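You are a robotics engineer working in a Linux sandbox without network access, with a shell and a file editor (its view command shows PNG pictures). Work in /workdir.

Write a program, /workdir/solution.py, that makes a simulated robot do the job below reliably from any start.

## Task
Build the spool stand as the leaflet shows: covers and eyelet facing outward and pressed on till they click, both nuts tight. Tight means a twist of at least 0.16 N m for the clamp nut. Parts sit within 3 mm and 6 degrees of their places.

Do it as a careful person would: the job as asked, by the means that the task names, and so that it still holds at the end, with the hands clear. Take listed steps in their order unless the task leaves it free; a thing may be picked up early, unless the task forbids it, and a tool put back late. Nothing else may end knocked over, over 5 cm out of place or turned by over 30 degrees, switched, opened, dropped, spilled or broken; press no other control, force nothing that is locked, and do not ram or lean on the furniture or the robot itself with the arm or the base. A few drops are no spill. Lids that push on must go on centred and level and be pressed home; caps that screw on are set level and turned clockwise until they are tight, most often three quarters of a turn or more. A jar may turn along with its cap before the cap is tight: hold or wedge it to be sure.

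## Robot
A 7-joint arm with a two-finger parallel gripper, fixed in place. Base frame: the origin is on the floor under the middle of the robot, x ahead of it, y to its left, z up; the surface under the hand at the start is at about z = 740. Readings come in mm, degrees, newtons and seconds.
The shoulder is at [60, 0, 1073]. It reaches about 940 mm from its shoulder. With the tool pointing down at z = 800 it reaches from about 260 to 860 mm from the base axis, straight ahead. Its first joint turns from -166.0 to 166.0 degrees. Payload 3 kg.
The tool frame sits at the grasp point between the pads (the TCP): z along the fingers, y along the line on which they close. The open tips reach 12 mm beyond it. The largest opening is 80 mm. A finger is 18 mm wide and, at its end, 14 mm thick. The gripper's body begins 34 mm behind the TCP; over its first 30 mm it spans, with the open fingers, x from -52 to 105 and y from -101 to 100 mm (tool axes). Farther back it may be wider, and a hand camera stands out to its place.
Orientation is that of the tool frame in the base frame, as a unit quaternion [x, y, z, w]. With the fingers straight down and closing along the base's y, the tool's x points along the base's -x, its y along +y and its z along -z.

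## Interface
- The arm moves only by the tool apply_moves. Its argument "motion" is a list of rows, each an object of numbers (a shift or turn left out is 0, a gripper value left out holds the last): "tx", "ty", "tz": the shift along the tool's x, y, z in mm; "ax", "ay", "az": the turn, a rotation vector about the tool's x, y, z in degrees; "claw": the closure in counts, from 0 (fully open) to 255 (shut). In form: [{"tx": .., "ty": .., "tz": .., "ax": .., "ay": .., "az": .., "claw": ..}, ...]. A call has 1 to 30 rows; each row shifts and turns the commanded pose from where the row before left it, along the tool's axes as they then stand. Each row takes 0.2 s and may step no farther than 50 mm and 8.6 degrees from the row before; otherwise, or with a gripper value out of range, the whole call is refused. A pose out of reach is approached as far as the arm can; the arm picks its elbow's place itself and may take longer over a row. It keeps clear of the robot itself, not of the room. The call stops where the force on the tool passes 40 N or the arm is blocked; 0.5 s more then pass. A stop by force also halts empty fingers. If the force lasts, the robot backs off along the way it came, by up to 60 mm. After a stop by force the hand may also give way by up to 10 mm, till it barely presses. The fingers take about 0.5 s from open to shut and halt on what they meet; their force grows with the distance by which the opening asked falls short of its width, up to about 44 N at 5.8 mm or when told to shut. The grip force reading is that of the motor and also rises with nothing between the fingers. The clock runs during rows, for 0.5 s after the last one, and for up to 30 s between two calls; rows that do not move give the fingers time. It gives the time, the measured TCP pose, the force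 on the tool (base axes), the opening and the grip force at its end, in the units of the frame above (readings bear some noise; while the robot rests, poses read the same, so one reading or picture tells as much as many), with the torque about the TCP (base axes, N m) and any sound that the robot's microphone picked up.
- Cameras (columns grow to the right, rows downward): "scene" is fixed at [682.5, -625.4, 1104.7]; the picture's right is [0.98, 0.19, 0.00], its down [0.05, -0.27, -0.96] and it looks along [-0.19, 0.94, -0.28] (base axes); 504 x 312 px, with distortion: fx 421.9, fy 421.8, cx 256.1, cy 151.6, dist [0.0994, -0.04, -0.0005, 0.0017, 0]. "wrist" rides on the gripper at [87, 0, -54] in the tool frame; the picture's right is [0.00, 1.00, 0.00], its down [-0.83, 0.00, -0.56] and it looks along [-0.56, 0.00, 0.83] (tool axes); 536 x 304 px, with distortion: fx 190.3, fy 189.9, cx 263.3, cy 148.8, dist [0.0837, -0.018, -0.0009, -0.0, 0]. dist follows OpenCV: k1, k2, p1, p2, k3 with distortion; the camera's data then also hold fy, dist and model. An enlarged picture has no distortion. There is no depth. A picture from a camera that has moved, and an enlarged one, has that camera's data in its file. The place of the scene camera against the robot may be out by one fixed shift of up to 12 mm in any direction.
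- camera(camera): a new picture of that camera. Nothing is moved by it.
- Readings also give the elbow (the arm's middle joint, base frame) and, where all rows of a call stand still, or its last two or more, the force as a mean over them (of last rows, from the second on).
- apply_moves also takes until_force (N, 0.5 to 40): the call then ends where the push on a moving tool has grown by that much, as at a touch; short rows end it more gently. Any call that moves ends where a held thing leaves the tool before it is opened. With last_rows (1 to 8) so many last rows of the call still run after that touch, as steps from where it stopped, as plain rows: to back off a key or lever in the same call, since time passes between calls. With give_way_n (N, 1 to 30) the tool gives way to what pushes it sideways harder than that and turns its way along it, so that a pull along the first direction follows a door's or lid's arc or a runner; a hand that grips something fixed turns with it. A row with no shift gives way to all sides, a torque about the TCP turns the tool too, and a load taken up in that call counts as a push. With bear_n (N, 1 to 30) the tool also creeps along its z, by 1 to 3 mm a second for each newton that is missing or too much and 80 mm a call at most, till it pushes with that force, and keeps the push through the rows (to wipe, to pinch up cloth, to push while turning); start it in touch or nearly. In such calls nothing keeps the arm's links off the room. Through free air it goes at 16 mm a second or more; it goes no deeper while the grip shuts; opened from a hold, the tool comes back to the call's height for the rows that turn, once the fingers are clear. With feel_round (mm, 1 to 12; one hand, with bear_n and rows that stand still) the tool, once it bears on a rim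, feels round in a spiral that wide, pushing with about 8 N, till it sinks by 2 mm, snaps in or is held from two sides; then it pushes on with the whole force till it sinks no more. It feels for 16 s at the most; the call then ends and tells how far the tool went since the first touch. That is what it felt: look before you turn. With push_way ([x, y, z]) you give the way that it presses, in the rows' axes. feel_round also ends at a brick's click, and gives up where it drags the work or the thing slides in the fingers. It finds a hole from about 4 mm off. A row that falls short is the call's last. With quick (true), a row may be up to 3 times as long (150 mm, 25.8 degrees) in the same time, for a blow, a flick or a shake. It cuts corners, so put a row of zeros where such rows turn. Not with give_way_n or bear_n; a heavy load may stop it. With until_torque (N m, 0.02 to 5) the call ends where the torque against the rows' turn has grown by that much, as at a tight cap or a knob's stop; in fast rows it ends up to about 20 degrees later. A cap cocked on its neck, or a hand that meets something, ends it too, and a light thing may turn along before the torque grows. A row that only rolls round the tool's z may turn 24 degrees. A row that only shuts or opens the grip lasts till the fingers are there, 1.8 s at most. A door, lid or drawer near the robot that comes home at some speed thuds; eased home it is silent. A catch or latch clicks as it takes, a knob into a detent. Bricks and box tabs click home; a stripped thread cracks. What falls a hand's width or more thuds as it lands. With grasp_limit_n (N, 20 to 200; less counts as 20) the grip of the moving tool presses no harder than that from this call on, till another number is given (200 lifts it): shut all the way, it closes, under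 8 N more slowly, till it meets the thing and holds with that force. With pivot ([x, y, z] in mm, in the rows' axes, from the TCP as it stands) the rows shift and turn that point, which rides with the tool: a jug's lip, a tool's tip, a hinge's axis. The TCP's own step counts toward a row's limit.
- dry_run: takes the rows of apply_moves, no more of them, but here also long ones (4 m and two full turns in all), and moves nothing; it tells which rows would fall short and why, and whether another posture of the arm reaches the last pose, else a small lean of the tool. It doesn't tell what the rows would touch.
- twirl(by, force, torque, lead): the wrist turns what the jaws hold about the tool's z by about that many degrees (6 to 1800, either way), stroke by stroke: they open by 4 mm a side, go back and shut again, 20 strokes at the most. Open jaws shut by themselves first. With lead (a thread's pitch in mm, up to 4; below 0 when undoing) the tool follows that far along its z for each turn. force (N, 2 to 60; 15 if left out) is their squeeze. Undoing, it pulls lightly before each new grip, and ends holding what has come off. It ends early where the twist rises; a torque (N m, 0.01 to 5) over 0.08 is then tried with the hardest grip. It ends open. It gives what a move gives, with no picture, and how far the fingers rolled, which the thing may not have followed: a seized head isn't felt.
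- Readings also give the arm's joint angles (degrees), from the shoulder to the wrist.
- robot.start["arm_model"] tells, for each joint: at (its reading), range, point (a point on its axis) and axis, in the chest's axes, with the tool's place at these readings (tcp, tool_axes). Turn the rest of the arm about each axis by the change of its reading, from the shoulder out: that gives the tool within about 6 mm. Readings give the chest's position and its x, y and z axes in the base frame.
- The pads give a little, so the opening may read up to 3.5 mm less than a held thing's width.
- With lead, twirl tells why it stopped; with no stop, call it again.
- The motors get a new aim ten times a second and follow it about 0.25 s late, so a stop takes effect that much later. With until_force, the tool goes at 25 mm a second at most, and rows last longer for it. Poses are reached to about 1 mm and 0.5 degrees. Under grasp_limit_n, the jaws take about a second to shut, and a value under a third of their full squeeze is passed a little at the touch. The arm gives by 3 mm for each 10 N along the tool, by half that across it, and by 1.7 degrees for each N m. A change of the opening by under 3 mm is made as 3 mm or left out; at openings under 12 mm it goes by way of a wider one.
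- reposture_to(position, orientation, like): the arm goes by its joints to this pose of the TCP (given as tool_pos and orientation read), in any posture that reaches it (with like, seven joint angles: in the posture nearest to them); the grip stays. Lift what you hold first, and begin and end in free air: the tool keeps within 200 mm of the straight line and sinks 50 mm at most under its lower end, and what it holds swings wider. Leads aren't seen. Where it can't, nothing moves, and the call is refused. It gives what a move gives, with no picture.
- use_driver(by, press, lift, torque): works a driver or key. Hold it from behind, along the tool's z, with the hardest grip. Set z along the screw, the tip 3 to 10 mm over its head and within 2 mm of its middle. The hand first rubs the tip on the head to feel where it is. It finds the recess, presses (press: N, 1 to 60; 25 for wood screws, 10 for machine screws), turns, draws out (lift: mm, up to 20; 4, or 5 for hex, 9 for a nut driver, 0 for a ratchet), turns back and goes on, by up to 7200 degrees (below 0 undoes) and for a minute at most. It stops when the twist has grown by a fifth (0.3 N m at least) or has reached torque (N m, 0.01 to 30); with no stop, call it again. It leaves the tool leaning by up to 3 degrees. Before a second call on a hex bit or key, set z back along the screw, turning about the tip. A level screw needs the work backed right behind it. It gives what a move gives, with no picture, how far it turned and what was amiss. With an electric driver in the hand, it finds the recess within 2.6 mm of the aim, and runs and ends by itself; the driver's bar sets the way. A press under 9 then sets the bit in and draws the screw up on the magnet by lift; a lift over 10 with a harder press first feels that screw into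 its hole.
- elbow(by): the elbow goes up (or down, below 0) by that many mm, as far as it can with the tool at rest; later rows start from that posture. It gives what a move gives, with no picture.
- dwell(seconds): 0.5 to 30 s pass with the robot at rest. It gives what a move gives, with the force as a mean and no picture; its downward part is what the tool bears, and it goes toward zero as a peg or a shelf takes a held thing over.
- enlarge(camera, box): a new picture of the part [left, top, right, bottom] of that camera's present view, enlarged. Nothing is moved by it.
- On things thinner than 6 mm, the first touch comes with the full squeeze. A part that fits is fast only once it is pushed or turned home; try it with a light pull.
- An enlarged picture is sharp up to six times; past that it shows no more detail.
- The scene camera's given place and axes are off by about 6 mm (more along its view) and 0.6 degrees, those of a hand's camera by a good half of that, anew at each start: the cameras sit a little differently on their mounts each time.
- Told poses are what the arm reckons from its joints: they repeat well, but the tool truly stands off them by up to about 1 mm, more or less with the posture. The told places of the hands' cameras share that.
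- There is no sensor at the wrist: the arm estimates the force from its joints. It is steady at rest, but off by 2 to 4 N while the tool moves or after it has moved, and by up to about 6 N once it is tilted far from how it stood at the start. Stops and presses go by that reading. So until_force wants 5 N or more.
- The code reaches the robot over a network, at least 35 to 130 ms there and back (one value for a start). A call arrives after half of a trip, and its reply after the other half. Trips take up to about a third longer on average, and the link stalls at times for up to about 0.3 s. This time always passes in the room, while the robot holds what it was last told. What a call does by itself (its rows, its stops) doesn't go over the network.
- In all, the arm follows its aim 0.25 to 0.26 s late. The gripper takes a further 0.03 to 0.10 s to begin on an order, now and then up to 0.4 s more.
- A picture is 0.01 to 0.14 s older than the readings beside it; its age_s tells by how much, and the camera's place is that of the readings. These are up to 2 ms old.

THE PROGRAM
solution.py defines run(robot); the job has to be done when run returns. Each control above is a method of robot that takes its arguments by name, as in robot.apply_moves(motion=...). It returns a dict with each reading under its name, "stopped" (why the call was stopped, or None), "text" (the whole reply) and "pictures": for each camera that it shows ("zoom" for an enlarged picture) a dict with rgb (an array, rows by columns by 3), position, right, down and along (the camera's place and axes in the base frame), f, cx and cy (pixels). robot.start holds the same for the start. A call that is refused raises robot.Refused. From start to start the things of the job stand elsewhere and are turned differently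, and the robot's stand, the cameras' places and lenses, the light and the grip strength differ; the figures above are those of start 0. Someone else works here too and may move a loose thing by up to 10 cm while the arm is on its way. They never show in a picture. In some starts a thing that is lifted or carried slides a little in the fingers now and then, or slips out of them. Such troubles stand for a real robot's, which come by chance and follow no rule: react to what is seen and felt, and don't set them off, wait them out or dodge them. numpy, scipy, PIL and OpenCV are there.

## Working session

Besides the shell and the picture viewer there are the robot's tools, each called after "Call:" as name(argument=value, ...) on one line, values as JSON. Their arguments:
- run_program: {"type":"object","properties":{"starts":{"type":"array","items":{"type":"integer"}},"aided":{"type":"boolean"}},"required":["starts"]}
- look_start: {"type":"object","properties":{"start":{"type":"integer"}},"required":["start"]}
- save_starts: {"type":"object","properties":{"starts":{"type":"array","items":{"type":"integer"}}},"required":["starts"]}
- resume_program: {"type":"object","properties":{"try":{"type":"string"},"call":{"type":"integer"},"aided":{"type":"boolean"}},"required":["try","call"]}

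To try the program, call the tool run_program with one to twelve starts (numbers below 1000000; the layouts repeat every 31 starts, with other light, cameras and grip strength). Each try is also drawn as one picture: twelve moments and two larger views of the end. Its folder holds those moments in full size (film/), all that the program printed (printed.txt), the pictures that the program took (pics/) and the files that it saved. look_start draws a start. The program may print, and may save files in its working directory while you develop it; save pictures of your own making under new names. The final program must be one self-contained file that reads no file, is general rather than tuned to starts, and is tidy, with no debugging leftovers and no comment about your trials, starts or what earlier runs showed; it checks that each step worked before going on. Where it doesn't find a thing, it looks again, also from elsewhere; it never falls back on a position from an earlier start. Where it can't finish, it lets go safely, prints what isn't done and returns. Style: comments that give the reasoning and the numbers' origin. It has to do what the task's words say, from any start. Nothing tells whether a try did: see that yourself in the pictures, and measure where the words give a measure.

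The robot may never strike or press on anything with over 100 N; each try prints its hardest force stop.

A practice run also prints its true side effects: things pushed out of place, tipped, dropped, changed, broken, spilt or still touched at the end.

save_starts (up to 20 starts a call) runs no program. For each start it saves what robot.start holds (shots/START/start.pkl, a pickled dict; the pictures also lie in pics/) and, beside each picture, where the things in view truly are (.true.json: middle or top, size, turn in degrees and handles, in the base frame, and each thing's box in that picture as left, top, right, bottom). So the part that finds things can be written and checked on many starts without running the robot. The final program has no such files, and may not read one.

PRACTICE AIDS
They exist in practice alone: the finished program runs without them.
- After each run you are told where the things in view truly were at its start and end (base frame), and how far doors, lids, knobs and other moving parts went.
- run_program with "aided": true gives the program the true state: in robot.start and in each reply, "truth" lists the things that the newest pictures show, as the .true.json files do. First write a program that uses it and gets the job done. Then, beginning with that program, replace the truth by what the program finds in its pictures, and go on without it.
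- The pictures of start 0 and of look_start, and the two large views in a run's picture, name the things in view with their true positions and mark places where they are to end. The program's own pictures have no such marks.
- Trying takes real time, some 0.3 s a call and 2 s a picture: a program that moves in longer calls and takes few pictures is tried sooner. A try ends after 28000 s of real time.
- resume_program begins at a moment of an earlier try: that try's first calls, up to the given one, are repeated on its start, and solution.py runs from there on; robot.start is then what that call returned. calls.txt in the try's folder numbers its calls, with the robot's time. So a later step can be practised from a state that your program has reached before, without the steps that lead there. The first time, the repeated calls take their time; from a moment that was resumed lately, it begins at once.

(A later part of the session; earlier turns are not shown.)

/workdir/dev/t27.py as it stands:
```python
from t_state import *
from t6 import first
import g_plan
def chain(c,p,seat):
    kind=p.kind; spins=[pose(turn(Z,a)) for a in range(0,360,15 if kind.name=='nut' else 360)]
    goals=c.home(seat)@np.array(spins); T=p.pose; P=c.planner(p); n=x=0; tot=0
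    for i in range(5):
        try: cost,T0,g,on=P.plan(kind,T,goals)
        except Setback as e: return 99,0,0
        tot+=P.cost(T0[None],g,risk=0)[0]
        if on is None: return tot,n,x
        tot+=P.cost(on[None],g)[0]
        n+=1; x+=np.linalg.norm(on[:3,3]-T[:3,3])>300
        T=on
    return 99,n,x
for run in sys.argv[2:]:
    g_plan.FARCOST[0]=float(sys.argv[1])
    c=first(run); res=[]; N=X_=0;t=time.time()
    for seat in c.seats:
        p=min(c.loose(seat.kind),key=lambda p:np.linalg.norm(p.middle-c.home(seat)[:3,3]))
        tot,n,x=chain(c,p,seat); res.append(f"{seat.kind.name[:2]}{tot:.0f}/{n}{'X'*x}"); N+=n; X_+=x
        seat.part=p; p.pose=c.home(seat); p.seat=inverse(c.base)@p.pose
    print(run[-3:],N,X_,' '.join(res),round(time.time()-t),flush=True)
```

```bash
cd /workdir/dev; cat h_cell.py
```

```text
from e_find import *  # build:drop
from g_plan import *  # build:drop


# ---------------------------------------------------------------- the table, as far as it is known

class Part:
    """A part and its last known pose. seat: its pose on the base, once it is built in."""

    def __init__(self, kind, T, views=()):
        self.kind, self.shape, self.pose, self.views = kind, kind.shape, T, list(views)
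        self.seat, self.shunned = None, []
        self.perch = T    # while it is held: where it was taken from, or is about to be set down

    @property
    def middle(self):
        return apply(self.pose, self.shape.middle)


class Cell:
    """Knows where things are, looks at them with the hand's camera, and gets about among them."""

    def __init__(self, robot):
        self.robot, self.arm = robot, Arm(robot)
        picture = robot.start["pictures"]["wrist"]
        self.lens = picture["f"], np.array([picture["cx"], picture["cy"]]), picture["dist"]
        self.frame = np.array(picture["rgb"].shape[1::-1], float)
        self.camera = inverse(self.arm.pose) @ View(picture).told
        self.mount, self.grey = np.eye(4), None
        self.boards, self.base, self.leaflet, self.parts = [], None, None, []
        self.fixed, self.rests = Heights(), Heights()
        self.held = self.grasp = None
        self.surveyed = self.bumped = False
        self.last_seen = {}    # by kind, where a part was before it went missing
        self.phantoms = []    # places where a part seemed to be, but wasn't found from close by

    # ---- pictures

    def picture(self, middle, half_width):
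        half = self.frame / self.frame[0] * np.clip(half_width, self.frame[0] / 12, self.frame[0] / 2)
        middle = np.clip(middle, half, self.frame - half)
        corners = np.clip(np.r_[middle - half, middle + half], 0, np.tile(self.frame, 2))
        reply = self.robot.enlarge(camera="wrist", box=corners.tolist())
        view = View(reply["pictures"]["zoom"], self.mount)
        view.add_screen(fingers(round(self.arm.opening)), self.arm.pose, 1.2 if self.parts else 4)
        return view

    def close_up(self, points, border=6):
        """An enlarged picture that takes in the points and some mm round them."""
        f, centre, (k1, k2, *_) = self.lens
        local = apply(inverse(self.arm.pose @ self.camera @ self.mount), points)
        depth = np.maximum(local[:, 2:], 20)
        rays = np.clip(local[:, :2] / depth, -1.4, 1.4)
        square = (rays ** 2).sum(1, keepdims=True)
        pixels = np.clip(centre + f * rays * (1 + k1 * square + k2 * square ** 2), 0, self.frame)
        half = np.ptp(pixels, axis=0) / 2 + border * f / depth.mean()
        return self.picture((pixels.min(0) + pixels.max(0)) / 2,
                            (half * self.frame[0] / self.frame).max())

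    def overview(self, tiles=True):
        """The whole picture, and the part of it above the fingers at twice the size."""
        views = [self.picture(self.frame / 2, self.frame[0] / 2)]
        spots = box((0.34, 0.66), (0.25, 0.53), (0,))[:, :2] if tiles else []
        return views + [self.picture(self.frame * spot, self.frame[0] / 4) for spot in spots]

    def look_down_on(self, point, height):
        """Puts the camera over the point, the fingers out of the way on its far side, if it can.

        Nothing is known of what stands round the table, so the hand stays over the work.
        """
        outside = self.from_work(point)
        point = point - outside * max(0, 1 - 230 / max(np.linalg.norm(outside), 1))
        azimuth, heights = heading(point - self.arm.reach.shoulder), self.heights().widened(8)
        for back, side in itertools.product(range(0, 300, 40), (0, 40, -40)):
            R = upright(azimuth + side) @ turn(Y, 14)
            T = pose(R, np.r_[point[:2], TABLE + height] - (back - 20) * turn(Z, azimuth) @ X)
            if self.arm.reach.strain(T)[0] < 0.7 and self.room([T], heights) > 15 and self.way_to(T):
                self.travel(T, None if self.held else 80)
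                return True
        return False

    # ---- room

    def heights(self, without=None):
        heights = Heights(self.fixed.z)
        if self.base is not None:
            heights.add(BASE, self.base)
        for part in self.parts:
            if part not in (without, self.held):
                heights.add(part.shape, part.pose)
        return heights

    def from_work(self, point):
        """The level step to a point from the nearest middle of a board or of the base."""
        return min(((point - T[:3, 3]) * (1, 1, 0) for T in self.boards + [self.base]), key=np.linalg.norm)

    def screens(self, subject=None):
        """The things that may hide a part or the base."""
        things = [(p.shape, p.pose, 0.7) for p in self.parts if p is not subject]
        if subject is None:
            return [t for t in things if np.linalg.norm(t[1][:3, 3] - self.base[:3, 3]) < 250]
        things = [t for t in things if np.linalg.norm(t[1][:3, 3] - subject.middle) < 160]
        return things + [(BASE, self.base, 0.3)]

    def is_hidden(self, part):
        """Whether other things hide most of a part from the hand's camera."""
        eye, points = (self.arm.pose @ self.camera)[:3, 3], apply(part.pose, part.shape.points)
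        return np.any([shape.hides(apply(inverse(T), eye), apply(inverse(T), points), grow)
                       for shape, T, grow in self.screens(part)], axis=0).mean() > 0.6

    def room(self, tools, heights):
        points = [HAND_POINTS, fingers(round(self.arm.opening)).points]
        if self.held:
            points.append(apply(inverse(self.grasp.tool), self.held.shape.points))
        return heights.gaps(np.array(tools), np.vstack(points)).min()

    def way_to(self, goal):
        """The lowest way that is free, so that a part that slips can't fall far; None if none is."""
        arm, heights = self.arm, self.heights().widened(5)
        ways = itertools.product((0, 15, 30, 50, 80, 120, 170, 240), (0, 60, 130, 220))
        for rise, bow in sorted(ways, key=lambda w: w[0] + 0.3 * w[1]):
            low = min(arm.place[2], goal[2, 3]) + rise
            start, end = (shifted(T, max(0, low - T[2, 3]) * Z) for T in (arm.pose, goal))
            path = [start] + arm.sweep(start, end, bow)
            spare = arm.reach.posture(np.array(path))[0]
            if (self.room(path, heights) > 10 and spare.max() < max(410, spare[0] + 1)
                    and spare.min() > min(5, spare[0] - 1)):
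                # A stop takes effect 0.25 s late, so the way down ends at a pace that can't hit hard.
                drop = end[2, 3] - goal[2, 3]
                return path + [shifted(goal, up * Z) for up in (24, 16, 8, 0) if up < drop + 1]
        return None

    def travel(self, goal, opening=None):
        arm = self.arm
        if opening is not None and abs(opening - arm.opening) > 1:
            arm.jaws(opening)
        if not (path := self.way_to(goal)):
            raise Setback("no free way")
        self.move(path, still=1)
        if np.linalg.norm(arm.place - goal[:3, 3]) > 6:
            # Ways are planned with the elbow up, and the arm may have let it sink to one side.
            arm.read(self.robot.elbow(by=300))
            raise Setback("the arm fell short")

    def move(self, poses, **options):
        done = self.arm.follow(poses, **options)
        self.carry()
        if not done:
            self.bumped = "force" in self.arm.reply["stopped"]
            raise Setback(self.arm.reply["stopped"])

    def carry(self):
        if self.held:
            self.held.pose = self.arm.pose @ inverse(self.grasp.tool)

    # ---- the first look round

    def survey(self):
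        """Finds the boards, the base, the leaflet and the parts, and how the camera sits."""
        self.mount, self.parts = np.eye(4), []
        views = self.find_furniture()
        self.find_mount(views)
        self.fixed = Heights()
        for board in self.boards:
            self.fixed.add(BOARD, board)
        self.mark_leaflet(views)
        self.mark_clutter(views, "cloth")
        places = [T[:3, 3] + out * level(T[:3, 3]) for out in (0, 110, -110) for T in self.boards]
        close = []
        for i, place in enumerate(places + [self.base[:3, 3]]):
            fresh = self.glance(place, 230, views)
            views, close = fresh[:1] + views, close + fresh
            if i > 0 and len(self.parts) == sum(k.count for k in KINDS):
                break
        for view, part in itertools.product(close, self.parts):
            if not part.kind.rest:
                view.add_screen(part.shape, part.pose, 3)
        for board in self.boards:
            self.mark_clutter(close, "wood", board)
        self.surveyed = True

    def find_furniture(self):
        """Swings round at the start's height till the boards and the base between them are seen."""
        scene = View(self.robot.start["pictures"]["scene"])
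        wood = np.argwhere(colour_mask(scene, "wood", table_colour([scene])))[:, ::-1]
        wood = scene.on_plane(wood, TABLE)
        wood = wood[np.linalg.norm(wood[:, :2], axis=1) < 1000]
        ahead = heading(wood.mean(0) if len(wood) else self.arm.place)
        views = []
        for aside in (-25, 5, 35, 65, -55):
            azimuth = ahead + aside
            self.travel(pose(upright(azimuth) @ turn(Y, 14), turn(Z, azimuth) @ (570, 0, TABLE + 295)))
            views += self.overview(tiles=False)
            if len(views) >= 3:
                self.grey = table_colour(views)
                self.boards = find_boards(views, self.grey)
                if len(self.boards) == 2:
                    base, quality = find_base(views, np.mean(self.boards, axis=0)[:3, 3])
                    LOG('base', ahead, base[:3, 3].round(), round(quality, 2))  # build:dev
                    if quality > 0.3:
                        self.base = base
                        self.mark_leaflet(views)
                        return views
        raise Setback("the boards and the base weren't found")

    def mark_leaflet(self, views):
        middle = np.mean(self.boards, axis=0)[:3, 3]
        out = level(np.cross(Z, self.boards[0][:3, 3] - self.boards[1][:3, 3]))
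        out *= np.sign(out @ middle)
        self.leaflet, quality = find_leaflet(views, middle + 190 * out, heading(out) - 90)
        LOG('leaflet', self.leaflet[:3, 3].round(), round(quality, 2))  # build:dev
        # Its sheet has a thickness, and its foot a lip.
        for forward in (0, 4):
            self.fixed.add(LEAFLET, self.leaflet @ pose(p=-forward * Y))

    def find_mount(self, views):
        """Turns the wrist over the base: what seems to swing round shows how the camera sits."""
        toward = level(self.base[:3, 3] - self.arm.reach.shoulder)
        close = []
        for spin in (-100, -20, 60, 140, 175):
            T = pose(upright(heading(toward) + spin), self.base[:3, 3] + 125 * Z)
            T = shifted(T, -55 * toward)
            if self.arm.reach.strain(T)[0] < 1 and self.room([T], self.heights().widened(10)) > 10:
                self.travel(T, 80)
                close.append(self.close_up(apply(self.base, BASE.hull), 10))
        if len(close) < 3:
            raise Setback("no room to look round the base")
        mount, base = rough_mount(close, self.base)
        for view in views:
            view.pose = view.told @ mount
        things = [[BASE, base]] + [[BOARD, fit(BOARD, T, views, LEVEL, (8, 5, 3))[0]] for T in self.boards]
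        mount = calibrate(close + views, things, mount)
        LOG('mount', mount[:3, 3].round(2), rotation_vector(mount[:3, :3]).round(2), 'base', things[0][1][:3, 3].round(1), round(heading(things[0][1][:, 0]), 1), [round(match(BASE, things[0][1], [v]), 2) for v in close])  # build:dev
        if np.median([match(BASE, things[0][1], [view]) for view in close]) < 0.5:
            raise Setback("the pictures of the base don't agree")
        self.mount, (base, *self.boards) = mount, (T for _, T in things)
        self.base = base_way_round(base, close)

    def mark_clutter(self, views, colour, board=None):
        """Raises the map under cloth, or where a board shows no wood: there it has rests."""
        points = box(np.arange(-200, 1300, 2), np.arange(-800, 1200, 2), (TABLE + BOARD_THICK,))
        if board is not None:
            points = apply(board, grid((122, 142), 1.4)) + BOARD_THICK * Z
        seen, coloured = np.zeros((2, len(points)))
        for view in views:
            pixels = view.project(points).round().astype(int)
            inside = view.inside(pixels)
            at = pixels[inside, 1], pixels[inside, 0]
            seen[inside] += view.open[at]
            coloured[inside] += colour_mask(view, colour, self.grey)[at]
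        marks = Heights(np.zeros_like(self.fixed.z))
        marks.z[marks.cells(points[(seen > 0) & ((coloured > 0.5 * seen) == (board is None))])] = 1
        marks.z = cv2.morphologyEx(marks.z, cv2.MORPH_OPEN, np.ones((3, 3) if board is not None else (7, 7)))
        if board is None:
            self.fixed.z = np.maximum(self.fixed.z, marks.widened(5).z * (TABLE + 100))
        else:
            self.rests.z = np.maximum(self.rests.z, marks.z * (TABLE + BOARD_THICK + FIXTURE))

    def ground(self, points):
        """The height of the table, board or base plate under the points; near an edge, the lower."""
        z = np.full(len(points), TABLE)
        plates = [(self.base, (82, 97), PLATE)] + [(T, (127, 147), BOARD_THICK) for T in self.boards]
        for T, half, top in plates:
            z[(abs(apply(inverse(T), points)[:, :2]) < half).all(1)] = TABLE + top
        return z

    def find_parts(self, kind, fresh, earlier=(), doubt=0.0):
        """Adds the parts of a kind that the fresh pictures show and that aren't known yet."""
        tried, found = [], []
        missing = kind.count - sum(p.kind is kind for p in self.parts)
        seeds = blobs(fresh, kind.name, self.grey, TABLE + 16, *kind.patch_sides()) if missing else []
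        if missing and self.surveyed and kind.name == "bearing":
            # One that has fallen may stand on its edge, and then shows no blue from above.
            seeds += [(seed, view) for seed, view in
                      blobs(fresh[1:], "steel", self.grey, TABLE + 16, (5, 28), (15, 36))
                      if self.rests.at(seed) == TABLE]
        for seed, view in seeds:
            known = [(p.shape, p.pose, 4) for p in self.parts] + [(LEAFLET, self.leaflet, 8)]
            if kind.name == "nut" and not self.surveyed:
                known.append((BASE, self.base, 6))
            if (any(np.linalg.norm(seed - other) < 6 + 0.4 * kind.shape.radius for other in tried)
                    or any(shape.hides(apply(inverse(T), view.eye), apply(inverse(T), [seed]), grow)[0]
                           for shape, T, grow in known)
                    or np.linalg.norm(self.from_work(seed)) > 340):
                continue
            tried.append(seed)
            T, merit, near = self.examine(kind, seed, earlier)
            # The patch may be only a piece of the part, which then runs out of the picture.
            if merit > 0.28 and not near.inside(near.project(apply(T, kind.shape.hull))).all():
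                T, merit, near = max((T, merit, near), self.examine(kind, apply(T, kind.shape.middle), earlier),
                                     key=lambda f: f[1])
            LOG(' seed', kind.name, seed[:2].round(), round(merit, 2), None if T is None else (apply(T, kind.shape.middle).round(1), T[2, :3].round(2)))  # build:dev
            merit -= 0.15 * sum(np.linalg.norm(seed - place) < 20 for place in self.phantoms)
            # Black and white are no sure signs, so more is asked of nuts and covers.
            if merit > {"nut": 0.7, "cover": 0.55}.get(kind.name, 0.47) - doubt:
                found.append((merit, Part(kind, T, [near])))
        for _, part in sorted(found, key=lambda f: -f[0]):
            if missing and all(np.linalg.norm(part.middle - p.middle) > 10 for p in self.parts):
                self.parts.append(part)
                missing -= 1

    def examine(self, kind, place, earlier):
        """Enlarges a place. Returns the likeliest pose of such a part there, its merit, and the picture."""
        near = self.close_up(circle(place, kind.shape.radius, 12), 10)
        others = [v for v in seeing(earlier, place, 0) if np.linalg.norm(v.eye - near.eye) > 80]
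        screens = self.screens(Part(kind, pose(p=place)))
        return *recognise(kind, place, near, others[:3], self.grey, self.ground, screens), near

    # ---- looking again

    def locate(self, part, span=5):
        """Corrects a loose part's pose from where the hand is; False if it isn't within span."""
        view = self.close_up(apply(part.pose, part.shape.hull), span + 3)
        kind, screens = part.kind, self.screens(part)

        def judged(T):
            T, quality = bed(kind, right_way_round(kind, T, view, screens), view, self.ground, screens)
            share = colour_share(kind, T, view, self.grey) if kind.name in COLOURS else 1
            return T, quality * (0.45 + 0.55 * share)

        T, quality = fit_resting(kind, part.pose, [view], screens, span, 0.3 if span <= 5 else 1.5)
        if part.views and span <= 5:
            both = fit_resting(kind, T, [view] + part.views, screens, 1.5, 0.3)[0]
            # The newest picture has the last word, since the arm's errors change with its posture.
            both, agreed = fit(part.shape, both, [view], (1, 1, 0.1, 0.05, 0.05, 1), (0.7, 0.5), screens)
            if agreed > quality - 0.06:
                T = both
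        T, quality = judged(T)
        if quality < 0.62:
            # It may have toppled.
            other = recognise(kind, apply(T, part.shape.middle), view, [], self.grey, self.ground, screens)[0]
            if other is not None:
                LOG('  toppled?', round(quality, 2), round(judged(other)[1], 2), other[2, :3].round(2))  # build:dev
                T, quality = max((T, quality), judged(other), key=lambda f: f[1] + 0.15 * (f[0] is T))
        KEEP('locate', view, kind=part.kind.name, T=part.pose, found=T, tool=self.arm.pose, opening=self.arm.opening, grey=self.grey)  # build:dev
        SHOW('locate', view, [(part.shape, T)], screens)  # build:dev
        LOG('  locate', part.kind.name, span, round(quality, 2), (apply(T, part.shape.middle) - part.middle).round(1), apply(T, part.shape.middle).round(1), T[2, :3].round(2))  # build:dev
        if quality < (0.42 if span <= 5 else 0.55):
            return False
        part.pose, part.views = kind.twins(T)[0], [view] + part.views[-1:] * (span <= 5)
        return True

    def forget(self, part):
        """Strikes off a part that isn't where it was taken to be; the search for it starts there."""
        self.parts.remove(part)
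        self.last_seen[part.kind] = part.middle
        if part is self.held:
            self.held = self.grasp = None

    def place_base(self, T):
        self.base = T
        for part in self.parts:
            if part.seat is not None:
                part.pose = T @ part.seat

    def locate_base(self, around):
        """Corrects the base's pose from where the hand is, and returns the picture."""
        view = self.close_up(circle(around, 70, 8), 0)
        flat = pose(turn(Z, heading(self.base[:, 0])), (*self.base[:2, 3], TABLE))
        start = scan(BASE, [flat], grid(6, 0.75), [view], 0.75)[0]
        T, quality = best_fit(BASE, [flat, start], [view], (2, 2, 0.3, 0.1, 0.1, 1.5),
                              (2, 1.5, 1, 0.7, 0.5), self.screens())
        LOG('  base', round(quality, 2), (T[:3, 3] - self.base[:3, 3]).round(2), rotation_vector(T[:3, :3] @ self.base[:3, :3].T).round(2), round(T[2, 3], 2))  # build:dev
        if quality < 0.35:
            SHOW('nobase', view, [(BASE, T)], self.screens())  # build:dev
            self.find_base_again()
            raise Setback("the base wasn't where it had been")
        self.place_base(T)
        return view

    def find_base_again(self):
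        self.move([shifted(self.arm.pose, 40 * Z)])
        self.look_down_on(self.base[:3, 3], 230)
        views = self.overview(tiles=False)
        T, quality = find_base(views, self.base[:3, 3])
        LOG('  base again', round(quality, 2), T[:3, 3].round(), heading(T[:, 0]))  # build:dev
        if quality > 0.25:
            self.place_base(T if T[:3, 0] @ self.base[:3, 0] > 0 else T @ pose(turn(Z, 180)))

    def glance(self, place, height=190, earlier=(), doubt=0.0):
        """Looks down on a place and brings the list of parts up to date. Returns the pictures."""
        if not self.look_down_on(place, height):
            return []
        fresh = self.overview()
        for part in list(self.parts):
            if part.seat is None and part is not self.held and self.is_gone(part, fresh):
                LOG('  gone', part.kind.name)  # build:dev
                self.forget(part)
        for kind in KINDS:
            self.find_parts(kind, fresh, earlier, doubt)
        return fresh

    def search(self, kind):
        """Looks over the table, first where one was last seen, till all parts of a kind are known.

        A part that is still missing after a round is accepted on a poorer likeness.
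        """
        point = self.last_seen.get(kind, self.base[:3, 3])
        middles = sorted((T[:3, 3] for T in self.boards + [self.base]),
                         key=lambda p: np.linalg.norm(p - point))
        around = [point + far * turn(Z, a) @ level(point)
                  for far, count in ((90, 3), (240, 6)) for a in range(0, 360, 360 // count)]
        ends = [p + out * level(p) for p in middles for out in (120, -120)]
        earlier = []
        for doubt, place in ([(0, p) for p in [point] + around[:3] + middles + around[3:]]
                             + [(0.13, p) for p in [point] + ends]):
            earlier += self.glance(place, 190, earlier, doubt)[:1]
            if sum(p.kind is kind for p in self.parts) == kind.count:
                break
        else:
            self.phantoms = []
        self.last_seen.pop(kind, None)

    def is_gone(self, part, views):
        """Whether one of the pictures gives a clear sight of the part's place, and it is empty."""
        for view in seeing(views, part.middle, 0):
            edges = view.visible_edges(part.shape, part.pose, self.screens(part))[0]
            if (view.inside(view.project(apply(part.pose, part.shape.hull))).all()
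                    and len(edges) > 0.3 * len(part.shape.points)
                    and view.scale(part.middle) * part.shape.radius > 12):
                return colour_share(part.kind, part.pose, view, self.grey) < 0.3
        return False
```

```bash
pkill -f t27.py; cd /workdir/dev; cat g_plan.py
```

```text
from d_arm import *  # build:drop
from f_kinds import *  # build:drop


# ---------------------------------------------------------------- room to move, and regrasps

FARCOST=[0.035]
class Heights:
    """The height of everything on the table, in cells of 2 mm."""

    CORNER = np.array([-200, -800])

    def __init__(self, z=None):
        self.z = np.full((750, 1000), TABLE, np.float32) if z is None else z.copy()

    def cells(self, points):
        index = ((points[..., :2] - self.CORNER) / 2 + 0.5).astype(int)
        return np.clip(index[..., 0], 0, 749), np.clip(index[..., 1], 0, 999)

    def at(self, points):
        return self.z[self.cells(points)]

    def add(self, shape, T):
        for corners in shape.corners:
            corners = apply(T, corners)
            (i0, i1), (j0, j1) = self.cells(np.array([corners.min(0), corners.max(0)]))
            xy = np.moveaxis(np.mgrid[i0:i1 + 1, j0:j1 + 1], 0, 2) * 2 + self.CORNER
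            rim, faces = ConvexHull(corners[:, :2]).equations, ConvexHull(corners).equations
            faces = faces[faces[:, 2] > 0.2]
            top = (-(xy @ faces[:, :2].T + faces[:, 3]) / faces[:, 2]).min(2)
            top = np.where((xy @ rim[:, :2].T + rim[:, 2]).max(2) < 0.8, top, 0)
            patch = self.z[i0:i1 + 1, j0:j1 + 1]
            patch[:] = np.maximum(patch, np.minimum(top, corners[:, 2].max()))

    def widened(self, cells):
        disc = cv2.getStructuringElement(cv2.MORPH_ELLIPSE, (2 * cells + 1,) * 2)
        return Heights(cv2.dilate(self.z, disc))

    def gaps(self, poses, points):
        """For each pose, the least height of its points over what lies under them."""
        least = [np.zeros(0)]
        for i in range(0, len(poses), 200):
            some = poses[i:i + 200]
            placed = points @ some[:, :3, :3].transpose(0, 2, 1) + some[:, None, :3, 3]
            least.append((placed[..., 2] - self.at(placed)).min(1))
        return np.concatenate(least)


def stand_off(tool):
    """Where the tool waits over a grasp: far enough back to look and to turn."""
    return shifted(tool, -18 * tool[..., :3, 2] + 27 * Z)


class Planner:
    """Finds the cheapest chain of picks and set-downs that ends with a part built in.

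    The hand is too bulky to turn a part through a right angle at one lean, so such a part is
    picked up leaning one way, stood up leaning the other way, and taken anew from above.
    """

    def __init__(self, reach, heights, rests, boards):
        self.reach, self.heights, self.boards = reach, heights, boards
        cluttered = Heights(np.maximum(heights.z, rests.z))
        # The tips may come within 2 mm of things, the hand's body within 6 mm. When a part is
        # taken from its rest, they have to reach in where that rest may be.
        self.near, self.near_rests, self.wide = heights.widened(1), cluttered.widened(1), cluttered.widened(3)
        self.spots = {}

    def hand_cost(self, tools, slack=0.0):
        """Grows as the hand's body comes near things and the arm near its limits.

        It is dear to pass under 3 mm over anything, and out of the question under 1 mm less slack.
        """
        strain = np.maximum(self.reach.strain(tools), self.reach.strain(
            np.array([stand_off(T) for T in tools]).reshape(-1, 4, 4)))
        gap = np.where(strain < 1.2 + 0.03 * slack, 99.0, -99)
        if len(tools):
            lowest = np.argsort(HAND_POINTS @ tools[0, 2, :3])
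            for some in np.split(HAND_POINTS[lowest], [30]):
                ok = gap > 1 - slack
                gap[ok] = np.minimum(gap[ok], self.wide.gaps(tools[ok], some))
        cost = (3 * strain ** 2 + 60 * np.maximum(strain - 1, 0)
                + 3 * np.exp(1 - np.maximum(gap, 0) / 3) + 5 * np.maximum(3 - gap, 0))
        return np.where(gap > 1 - slack, cost, np.inf)

    def cost(self, poses, grasp, slack=0.0, risk=None):
        """The same for a grasp on a part at each of the poses, the fingers included.

        risk: what it costs to reach in where a rest may be, if that is allowed at all.
        """
        tools = poses @ grasp.tool
        cost = np.where(tools[:, 2, 2] < -0.42, grasp.weakness + 0.5 * (1 + tools[:, 2, 2]), np.inf)
        ok = np.isfinite(cost)
        cost[ok] += self.hand_cost(tools[ok], slack)
        ok = np.isfinite(cost)
        tips = fingers(round(grasp.opening)).points
        gap = self.near_rests.gaps(tools[ok], tips)
        if risk is not None:
            cost[ok] += risk * (gap < 0)
            gap = self.near.gaps(tools[ok], tips)
        cost[ok] += np.where(gap > -0.3 - 0.4 * slack,
                             np.exp(0.7 - np.maximum(gap, -1)) + 10 * np.maximum(0.7 - gap, 0), np.inf)
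        return cost

    def placements(self, kind, k):
        """Poses on free parts of the boards for the k-th way of resting, and their costs.

        Most lie near an edge, where the camera or the box behind it can hang below the board.
        """
        if (kind, k) not in self.spots:
            up, rng = kind.ups[k], np.random.default_rng(k)
            places = rng.uniform(-1, 1, (9000, 2)) * (130, 150)
            for i, half in enumerate((130, 150)):
                places[i::3, i] = np.sign(places[i::3, i]) * (half - rng.uniform(8, 40, 3000))
            rests = np.array([kind.resting(up, a, BOARD_THICK * Z) for a in range(0, 360, 10)])
            poses = rests[rng.integers(0, len(rests), len(places))]
            poses[:, :2, 3] += places
            # The part may overhang, if the middle 60 % of its feet and 8 mm round them don't.
            rest = kind.resting(up, 0, np.zeros(3))
            points = apply(rest, np.vstack([kind.shape.hull, kind.shape.points[::4]]))
            feet = 0.6 * points[points[:, 2] < 1]
            feet = apply(inverse(rest), box(*np.sort(feet, axis=0)[[0, -1], :2].T, (0,)))
            outermost = abs(feet @ poses[:, :2, :3].transpose(0, 2, 1) + poses[:, None, :2, 3]).max(1)
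            poses = np.vstack([board @ poses[(outermost < (122, 142)).all(1)] for board in self.boards])
            shadow = apply(inverse(rest), np.vstack([points[::4] * (0.5, 0.5, 0), points * (1, 1, 0)]))
            for some in np.split(shadow, [12]):
                poses = poses[self.wide.gaps(poses, some) > -1]
            far = np.linalg.norm(poses[:, :2, 3] - self.reach.shoulder[:2], axis=1)
            keep = np.argsort(abs(far - 560) + rng.uniform(0, 400, len(far)))[:1500]
            self.spots[kind, k] = poses[keep], 1 + (abs(far[keep] - 560) / 250) ** 2
        return self.spots[kind, k]

    def plan(self, kind, T, goals, shunned=(), held=None):
        """The cost, the pose to take the part in, the grasp, and where to set it down.

        With no place to set it down, it is to be built in. goals: the poses that count as that.
        shunned: grasps that have failed. held: the grasp, if the part is in the hand already.
        """
        grasps, twins = kind.grasps + [held] * bool(held), np.array(kind.twins(T))
        if held:
            picks = np.array([[0 if g is held else np.inf] for g in grasps])
        else:
            raised = apply(T, kind.shape.hull)[:, 2].min() - TABLE - BOARD_THICK
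            risk = 0 if 0 < kind.rest < 2 * raised else 4
            picks = np.array([self.cost(twins, g, risk=risk) + 3 * shunned.count(g) for g in grasps])
        first = picks.min(1)
        # With the camera on the inner side, the part hides the place that it goes to.
        togo = np.array([self.hand_cost(goals @ g.tool).min() + 1.0 * (g.tool[2, 0] < -0.5)
                         if g.final else np.inf for g in grasps])
        if np.isinf(togo).all():
            raise Setback(f"no room for the hand at the {kind.name}'s seat")
        onward, best, tables = [None] * len(grasps), (np.inf,), {}
        for depth in range(4):
            i = (first + togo).argmin()
            if first[i] + togo[i] + 2 * depth < best[0]:
                best = (first[i] + togo[i] + 2 * depth, twins[picks[i].argmin()], grasps[i], onward[i])
            if best[0] < 5 + 6 * depth or depth == 3 or np.isinf(first).all():
                break
            before = togo.copy()
            for k, up in enumerate(kind.ups):
                suits = [j for j, g in enumerate(grasps) if -g.tool[:3, 2] @ up > 0.42]
                leads_on = [j for j in suits if np.isfinite(before[j])]
                if not leads_on or k > 1 and T[2, :3] @ up < 0.5:
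                    continue
                poses, value = self.placements(kind, k)
                for j in suits:
                    if (k, j) not in tables:
                        tables[k, j] = self.cost(poses, grasps[j])
                value = value + np.min([tables[k, j] + before[j] for j in leads_on], axis=0)
                # The other board is a long way off, and that way leads over the stand.
                value += np.maximum(np.linalg.norm(poses[:, :3, 3] - T[:3, 3], axis=1) - 220, 0) * FARCOST[0]
                for j in suits:
                    total = tables[k, j] + value
                    if len(total) and total.min() < togo[j]:
                        togo[j], onward[j] = total.min(), poses[total.argmin()]
        if len(best) > 1:
            return best
        if held:
            return np.inf, T, held, self.any_spot(kind, held)
        # No chain is seen to the end, so any pick will do that gets the part into the open.
        proper = [(twins[picks[i].argmin()], grasps[i]) for i in np.argsort(first)[:6] if first[i] < np.inf]
        for P, grasp in itertools.chain(proper, self.scoops(kind, T)):
            with contextlib.suppress(Setback):
                return np.inf, P, grasp, self.any_spot(kind, grasp)
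        raise Setback(f"no way to take the {kind.name}")

    def scoops(self, kind, T):
        """For a part that lies against an edge: grips on whatever of it the fingers get round.

        It will turn as they close, so how it is then held isn't known.
        """
        points, middle = apply(T, kind.shape.points), apply(T, kind.shape.middle)
        pad, found = np.array([(s * x, 0, z) for x, z in PAD_OUTLINE for s in (-1, 1)]), []
        for yaw, lean, aside, rise in itertools.product(
                range(0, 360, 12), (0, -25, 25, -50, 50), (0, -4, 4, -7, 7), (1.5, 4)):
            R = upright(yaw) @ turn(Y, lean)
            tool = pose(R, middle - 6 * R[:, 2] + aside * level(R[:, 0]))
            tool[2, 3] = points[:, 2].min() + rise - (pad @ R[2]).min()
            x, y, z = apply(inverse(tool), points).T
            y = y[(abs(x) < PAD + 2) & (z < TIP + 1)]
            if len(y) > 20 and np.ptp(y) < 70 and z.min() > -31:
                tool = shifted(tool, R[:, 1] * (y.min() + y.max()) / 2)
                grasp = Grasp(inverse(T) @ tool, np.ptp(y), 3, 0.15 * abs(aside) + 0.4 * rise)
                grasp.known = False
                found.append((self.cost(T[None], grasp, risk=4)[0], grasp))
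        yield from ((T, grasp) for cost, grasp in sorted(found, key=lambda f: f[0])[:6] if cost < np.inf)

    def any_spot(self, kind, held):
        """The easiest way to set a held part down, if need be a few mm short of the board."""
        spots = [self.placements(kind, k) for k, up in enumerate(kind.ups) if -held.tool[:3, 2] @ up > 0.42]
        for lift in (0, 2, 4, 7, 11) if spots else ():
            poses = np.vstack([poses for poses, _ in spots]) + np.outer(np.r_[lift * Z, 0], (0, 0, 0, 1))
            cost = self.cost(poses, held) + np.concatenate([value for _, value in spots])
            if np.isfinite(cost).any():
                return poses[cost.argmin()]
        raise Setback(f"no place to set the {kind.name} down")
```

```bash
cd /workdir/dev; cat i_hand.py
```

```text
from h_cell import *  # build:drop


# ---------------------------------------------------------------- picking up and setting down

GIVE = 0.4    # mm by which the arm gives for each newton, measured by pressing on a board


class Hand(Cell):
    """Takes parts, carries them and sets them down, and gets out again when that goes wrong."""

    def __init__(self, robot):
        super().__init__(robot)
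        self.way_out = []    # the places that lead out of the tight place the fingers are in
        self.push = 0

    def planner(self, part=None):
        return Planner(self.arm.reach, self.heights(part), self.rests, self.boards)

    # ---- careful moves

    def approach(self, goal, way, legs):
        """Comes to goal along way, halting at these distances before it.

        Joints that keep turning one way lag evenly, so each leg makes up for the one before.
        """
        self.way_out.insert(0, self.arm.place)
        for left in legs:
            self.move([shifted(goal, -left * way)], step=4, until_force=9)

    def creep(self, goal, way, limit, step=1.2, slack=np.inf):
        """Goes along way to goal, or till the push reaches limit. Returns how far is left.

        The force is only read at rest, since it is off by up to 4 N while the arm moves.
        A push from the side shifts the aim, so that a part in a bore isn't strained. A part
        that bears on a rim with more than slack to go is rubbed round in widening circles.
        """
        arm, aim = self.arm, goal[:3, 3].copy()
        arm.nudge(0.5 * way, still=3)
        zero, push, radii = arm.force, 0, [0.7, 1.0, 1.3, 1.7, 2.2]
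        for _ in range(50):
            left = (aim - arm.place) @ way
            miss = aim - arm.place - left * way
            if left > slack and push > 2.8 and radii:
                LOG('   wiggle', round(left, 1), round(push, 1))  # build:dev
                self.rub(way, radii.pop(0), max(0, push - 3.5) * 0.25)
            elif left < 0.3 or push > limit:
                break
            else:
                arm.nudge(min(step, left + 0.3) * way + 0.3 * miss, still=3)
            self.check_hold()
            push = (zero - arm.force) @ way
            aside = arm.force - zero + push * way
            if np.linalg.norm(aside) > 1.8:
                aim += 0.07 * aside
            TRACE('   .', round((aim - arm.place) @ way, 1), miss.round(1), round(push, 1), aside.round(1))  # build:dev
        self.carry()
        self.push = push
        return (aim - arm.place) @ way

    def rub(self, way, radius, back=0.0):
        arm = self.arm
        ring = circle((0, 0, 0), radius, 10) @ axes(x=np.cross(way, arm.pose[:3, 1]), z=way).T
        arm.follow([shifted(arm.pose, p - back * way) for p in [0 * way, *ring, ring[0], 0 * way]],
                   still=3)

    def ease(self, way):
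        """Takes off all but 1 N of the push. Across the tool the arm gives half as much."""
        if self.push > 1.5:
            give = GIVE * (0.5 + 0.5 * abs(way @ self.arm.pose[:3, 2]))
            self.arm.nudge(-way * (self.push - 1) * give, still=1)
        self.carry()

    def get_out(self):
        """Goes back the way it came, giving up a leg on which something holds it."""
        for place in self.way_out:
            self.arm.nudge(place - self.arm.place, step=5, until_force=12)
        self.way_out = []
        self.carry()

    # ---- holding

    def check_hold(self):
        if self.held and not self.grasp.fits(self.arm.opening):
            raise Setback(f"the {self.held.kind.name} has slipped")

    def pick(self, part, T, grasp):
        """Takes a part as it lies at T, unless a last look shows that it needs a new plan."""
        arm = self.arm
        self.travel(stand_off(T @ grasp.tool), min(80, grasp.opening + 14))
        # One that has fallen behind something is taken where it was seen from above.
        if not (self.locate(part) or self.is_hidden(part) or self.locate(part, 22)):
            self.phantoms += [part.middle] * bool(part.views)
            return self.forget(part)
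        part.pose = min(part.kind.twins(part.pose), key=lambda P: swing(P, T))
        if np.linalg.norm(part.middle - apply(T, part.shape.middle)) > 5 or swing(part.pose, T) > 12:
            return
        if part.kind.round and abs(T[2, 2]) > 0.7:
            spin = signed_angle(part.pose[:3, 0], T[:3, 0], part.pose[:3, 2])
            part.pose = part.pose @ pose(turn(Z, spin))
        if np.isinf(self.planner(part).cost(part.pose[None], grasp, slack=1.5, risk=0)[0]):
            return
        tool = part.pose @ grasp.tool
        part.views, part.perch = [], part.pose
        part.shunned.append(grasp)
        self.move([shifted(tool, 8 * Z - 18 * tool[:3, 2])], step=8, opening=grasp.opening)
        self.approach(tool, tool[:3, 2], (19, 15, 11, 5, 0))
        if np.linalg.norm(arm.place - tool[:3, 3]) > 1.3:
            self.move([tool], step=4, until_force=9)
        if np.linalg.norm(arm.place - tool[:3, 3]) > 1.8:
            raise Setback(f"the fingers met something at the {part.kind.name}")
        slip = inverse(tool) @ arm.pose
        arm.jaws(0)
        LOG('  grip', round(arm.opening - grasp.width, 1), arm.reply['grasp_force'], slip[:3, 3].round(2), rotation_vector(slip[:3, :3]).round(1), arm.force, arm.joints)  # build:dev
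        if not grasp.known and arm.opening > 3:
            grasp.width = arm.opening + 1
        if not grasp.fits(arm.opening):
            arm.jaws(max(grasp.opening, arm.opening + 5))
            # After two misses the part is looked for anew, and a likeness here counts for less.
            if len(part.shunned) > 1:
                self.phantoms.append(part.middle)
                self.forget(part)
            raise Setback(f"the fingers missed the {part.kind.name}")
        # The pads set the part square and midway between them; the rest of the error stays.
        slip = pose(turn(Y, rotation_vector(slip[:3, :3])[1]), slip[:3, 3] * (1, 0, 1))
        self.held, self.grasp = part, grasp.slid(grasp.tool @ slip)
        self.way_out = []
        part.shunned.pop()
        self.move([shifted(arm.pose, 10 * Z)], step=4)
        self.move([shifted(arm.pose, 20 * Z)], still=1)
        self.check_hold()

    def inspect(self):
        """Finds how the held part really lies in the fingers."""
        self.check_hold()
        part, tool = self.held, self.arm.pose
        view = self.close_up(apply(part.pose, part.shape.hull), 7)
        view.screens += [s for s in self.screens(part) if s[0] is not BASE and s[1][2, 3] < tool[2, 3]
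                         and np.linalg.norm(s[1][:3, 3] - tool[:3, 3]) < 90]
        KEEP('inspect', view, kind=part.kind.name, T=part.pose, tool=tool, opening=self.arm.opening)  # build:dev
        T, quality = in_fingers(part.shape, part.pose, tool, view)
        SHOW('inspect', view, [(part.shape, T)])  # build:dev
        if quality < 0.3:
            self.grasp.known = False
            raise Setback(f"can't make out the {part.kind.name} in the hand")
        self.grasp = self.grasp.slid(inverse(right_way_round(part.kind, T, view)) @ tool)
        self.carry()

    def let_go(self):
        """Opens just enough, waits for a round part to stop rocking, and draws the fingers back."""
        arm, opening = self.arm, self.grasp.opening
        self.carry()
        self.held = self.grasp = None
        arm.send([{"claw": arm.counts(opening)}] + [{"tz": 0}] * 5, grasp_limit_n=200)
        back = arm.place - 20 * arm.pose[:3, 2]
        self.way_out = [back, back + 25 * Z]
        self.get_out()

    def put_down(self, target):
        part = self.held
        self.travel(shifted(target @ self.grasp.tool, 28 * Z))
        part.perch = target
        self.inspect()
        if np.isinf(self.planner(part).cost(target[None], self.grasp, slack=1.5)[0]):
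            LOG('  spot no longer suits')  # build:dev
            return
        tool = target @ self.grasp.tool
        self.approach(tool, -Z, (8, 2.5))
        self.creep(shifted(tool, -4 * Z), -Z, 2, 0.9)
        self.ease(-Z)
        LOG('  put', (part.pose[:3, 3] - target[:3, 3]).round(2), rotation_vector(part.pose[:3, :3] @ target[:3, :3].T).round(1), self.arm.joints)  # build:dev
        self.let_go()
        part.pose = shifted(target, (part.pose[:3, 3] - target[:3, 3]) * (1, 1, 0))

    def put_away(self):
        """Lowers the held part onto a board by feel, however it lies in the fingers."""
        part, meant = self.held, self.grasp.slid(self.grasp.intended)
        tool = self.planner(part).any_spot(part.kind, meant) @ meant.tool
        # A part that has swung round between the pads hangs lower by up to half its length.
        self.travel(shifted(tool, (15 + part.shape.radius) * Z))
        self.grasp.width = self.arm.opening + 1
        self.creep(shifted(tool, -1 * Z), -Z, 2, 1 + part.shape.radius / 50)
        self.ease(-Z)
        self.let_go()
        self.forget(part)

    def fetch(self, kind, goals):
        """Ends holding a part of the kind in a way that lets it be built in at one of the goals."""
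        if self.held and not (self.held.kind is kind and self.grasp.known):
            self.put_away()
        part = self.held
        for _ in range(12):
            if part not in self.parts:
                if kind in self.last_seen or not self.loose(kind):
                    self.search(kind)
                if not self.loose(kind):
                    raise Setback(f"no {kind.name} in sight")
                # First one that hasn't been seen since it left the fingers, else the nearest.
                part = min(self.loose(kind), key=lambda p: (
                    len(p.shunned), bool(p.views), np.linalg.norm(p.middle - goals[0][:3, 3])))
            try:
                cost, T, grasp, onward = self.planner(part).plan(kind, part.pose, goals, part.shunned,
                                                                 self.grasp)
            except Setback:
                # The part may lie otherwise than it seemed to.
                if self.held:
                    self.grasp.known = False
                else:
                    self.forget(part)
                raise
            LOG(' plan', kind.name, round(cost, 1), 'w', grasp.width, 'tcp', grasp.tool[:3, 3].round(1), 'z', grasp.tool[:3, 2].round(2), 'cam', (T @ grasp.tool)[2, 0].round(2), 'to', None if onward is None else (onward[:3, 3].round(), onward[2, :3].round()))  # build:dev
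            if not self.held:
                self.pick(part, T, grasp)
            if self.held and onward is None:
                return part
            if self.held and self.grasp.known:
                self.put_down(onward)
            elif self.held:
                self.put_away()
        raise Setback(f"no good hold on the {kind.name}")

    def loose(self, kind):
        return [p for p in self.parts if p.kind is kind and p.seat is None]

    def recover(self):
        """After a setback: notes a part that has left the fingers, and gets them clear.

        If the hand was stopped by something, that may have been moved, so it looks there.
        """
        bumped, place = self.bumped, self.arm.place
        if self.held and self.arm.opening < 2:
            self.carry()
            part, self.held, self.grasp = self.held, None, None
            # One that was lost just over its perch most likely lies there; the next pick looks.
            if np.linalg.norm(part.middle - apply(part.perch, part.shape.middle)) < 45:
                part.pose = part.perch
            else:
                self.forget(part)
        elif self.held and not self.grasp.fits(self.arm.opening):
            self.grasp.known = False
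        elif not self.held and self.arm.opening > 2 and self.arm.reply["grasp_force"] > 5:
            self.arm.jaws(self.arm.opening + 7)
        self.get_out()
        self.bumped = False
        if bumped and self.parts:
            self.glance(place)
```

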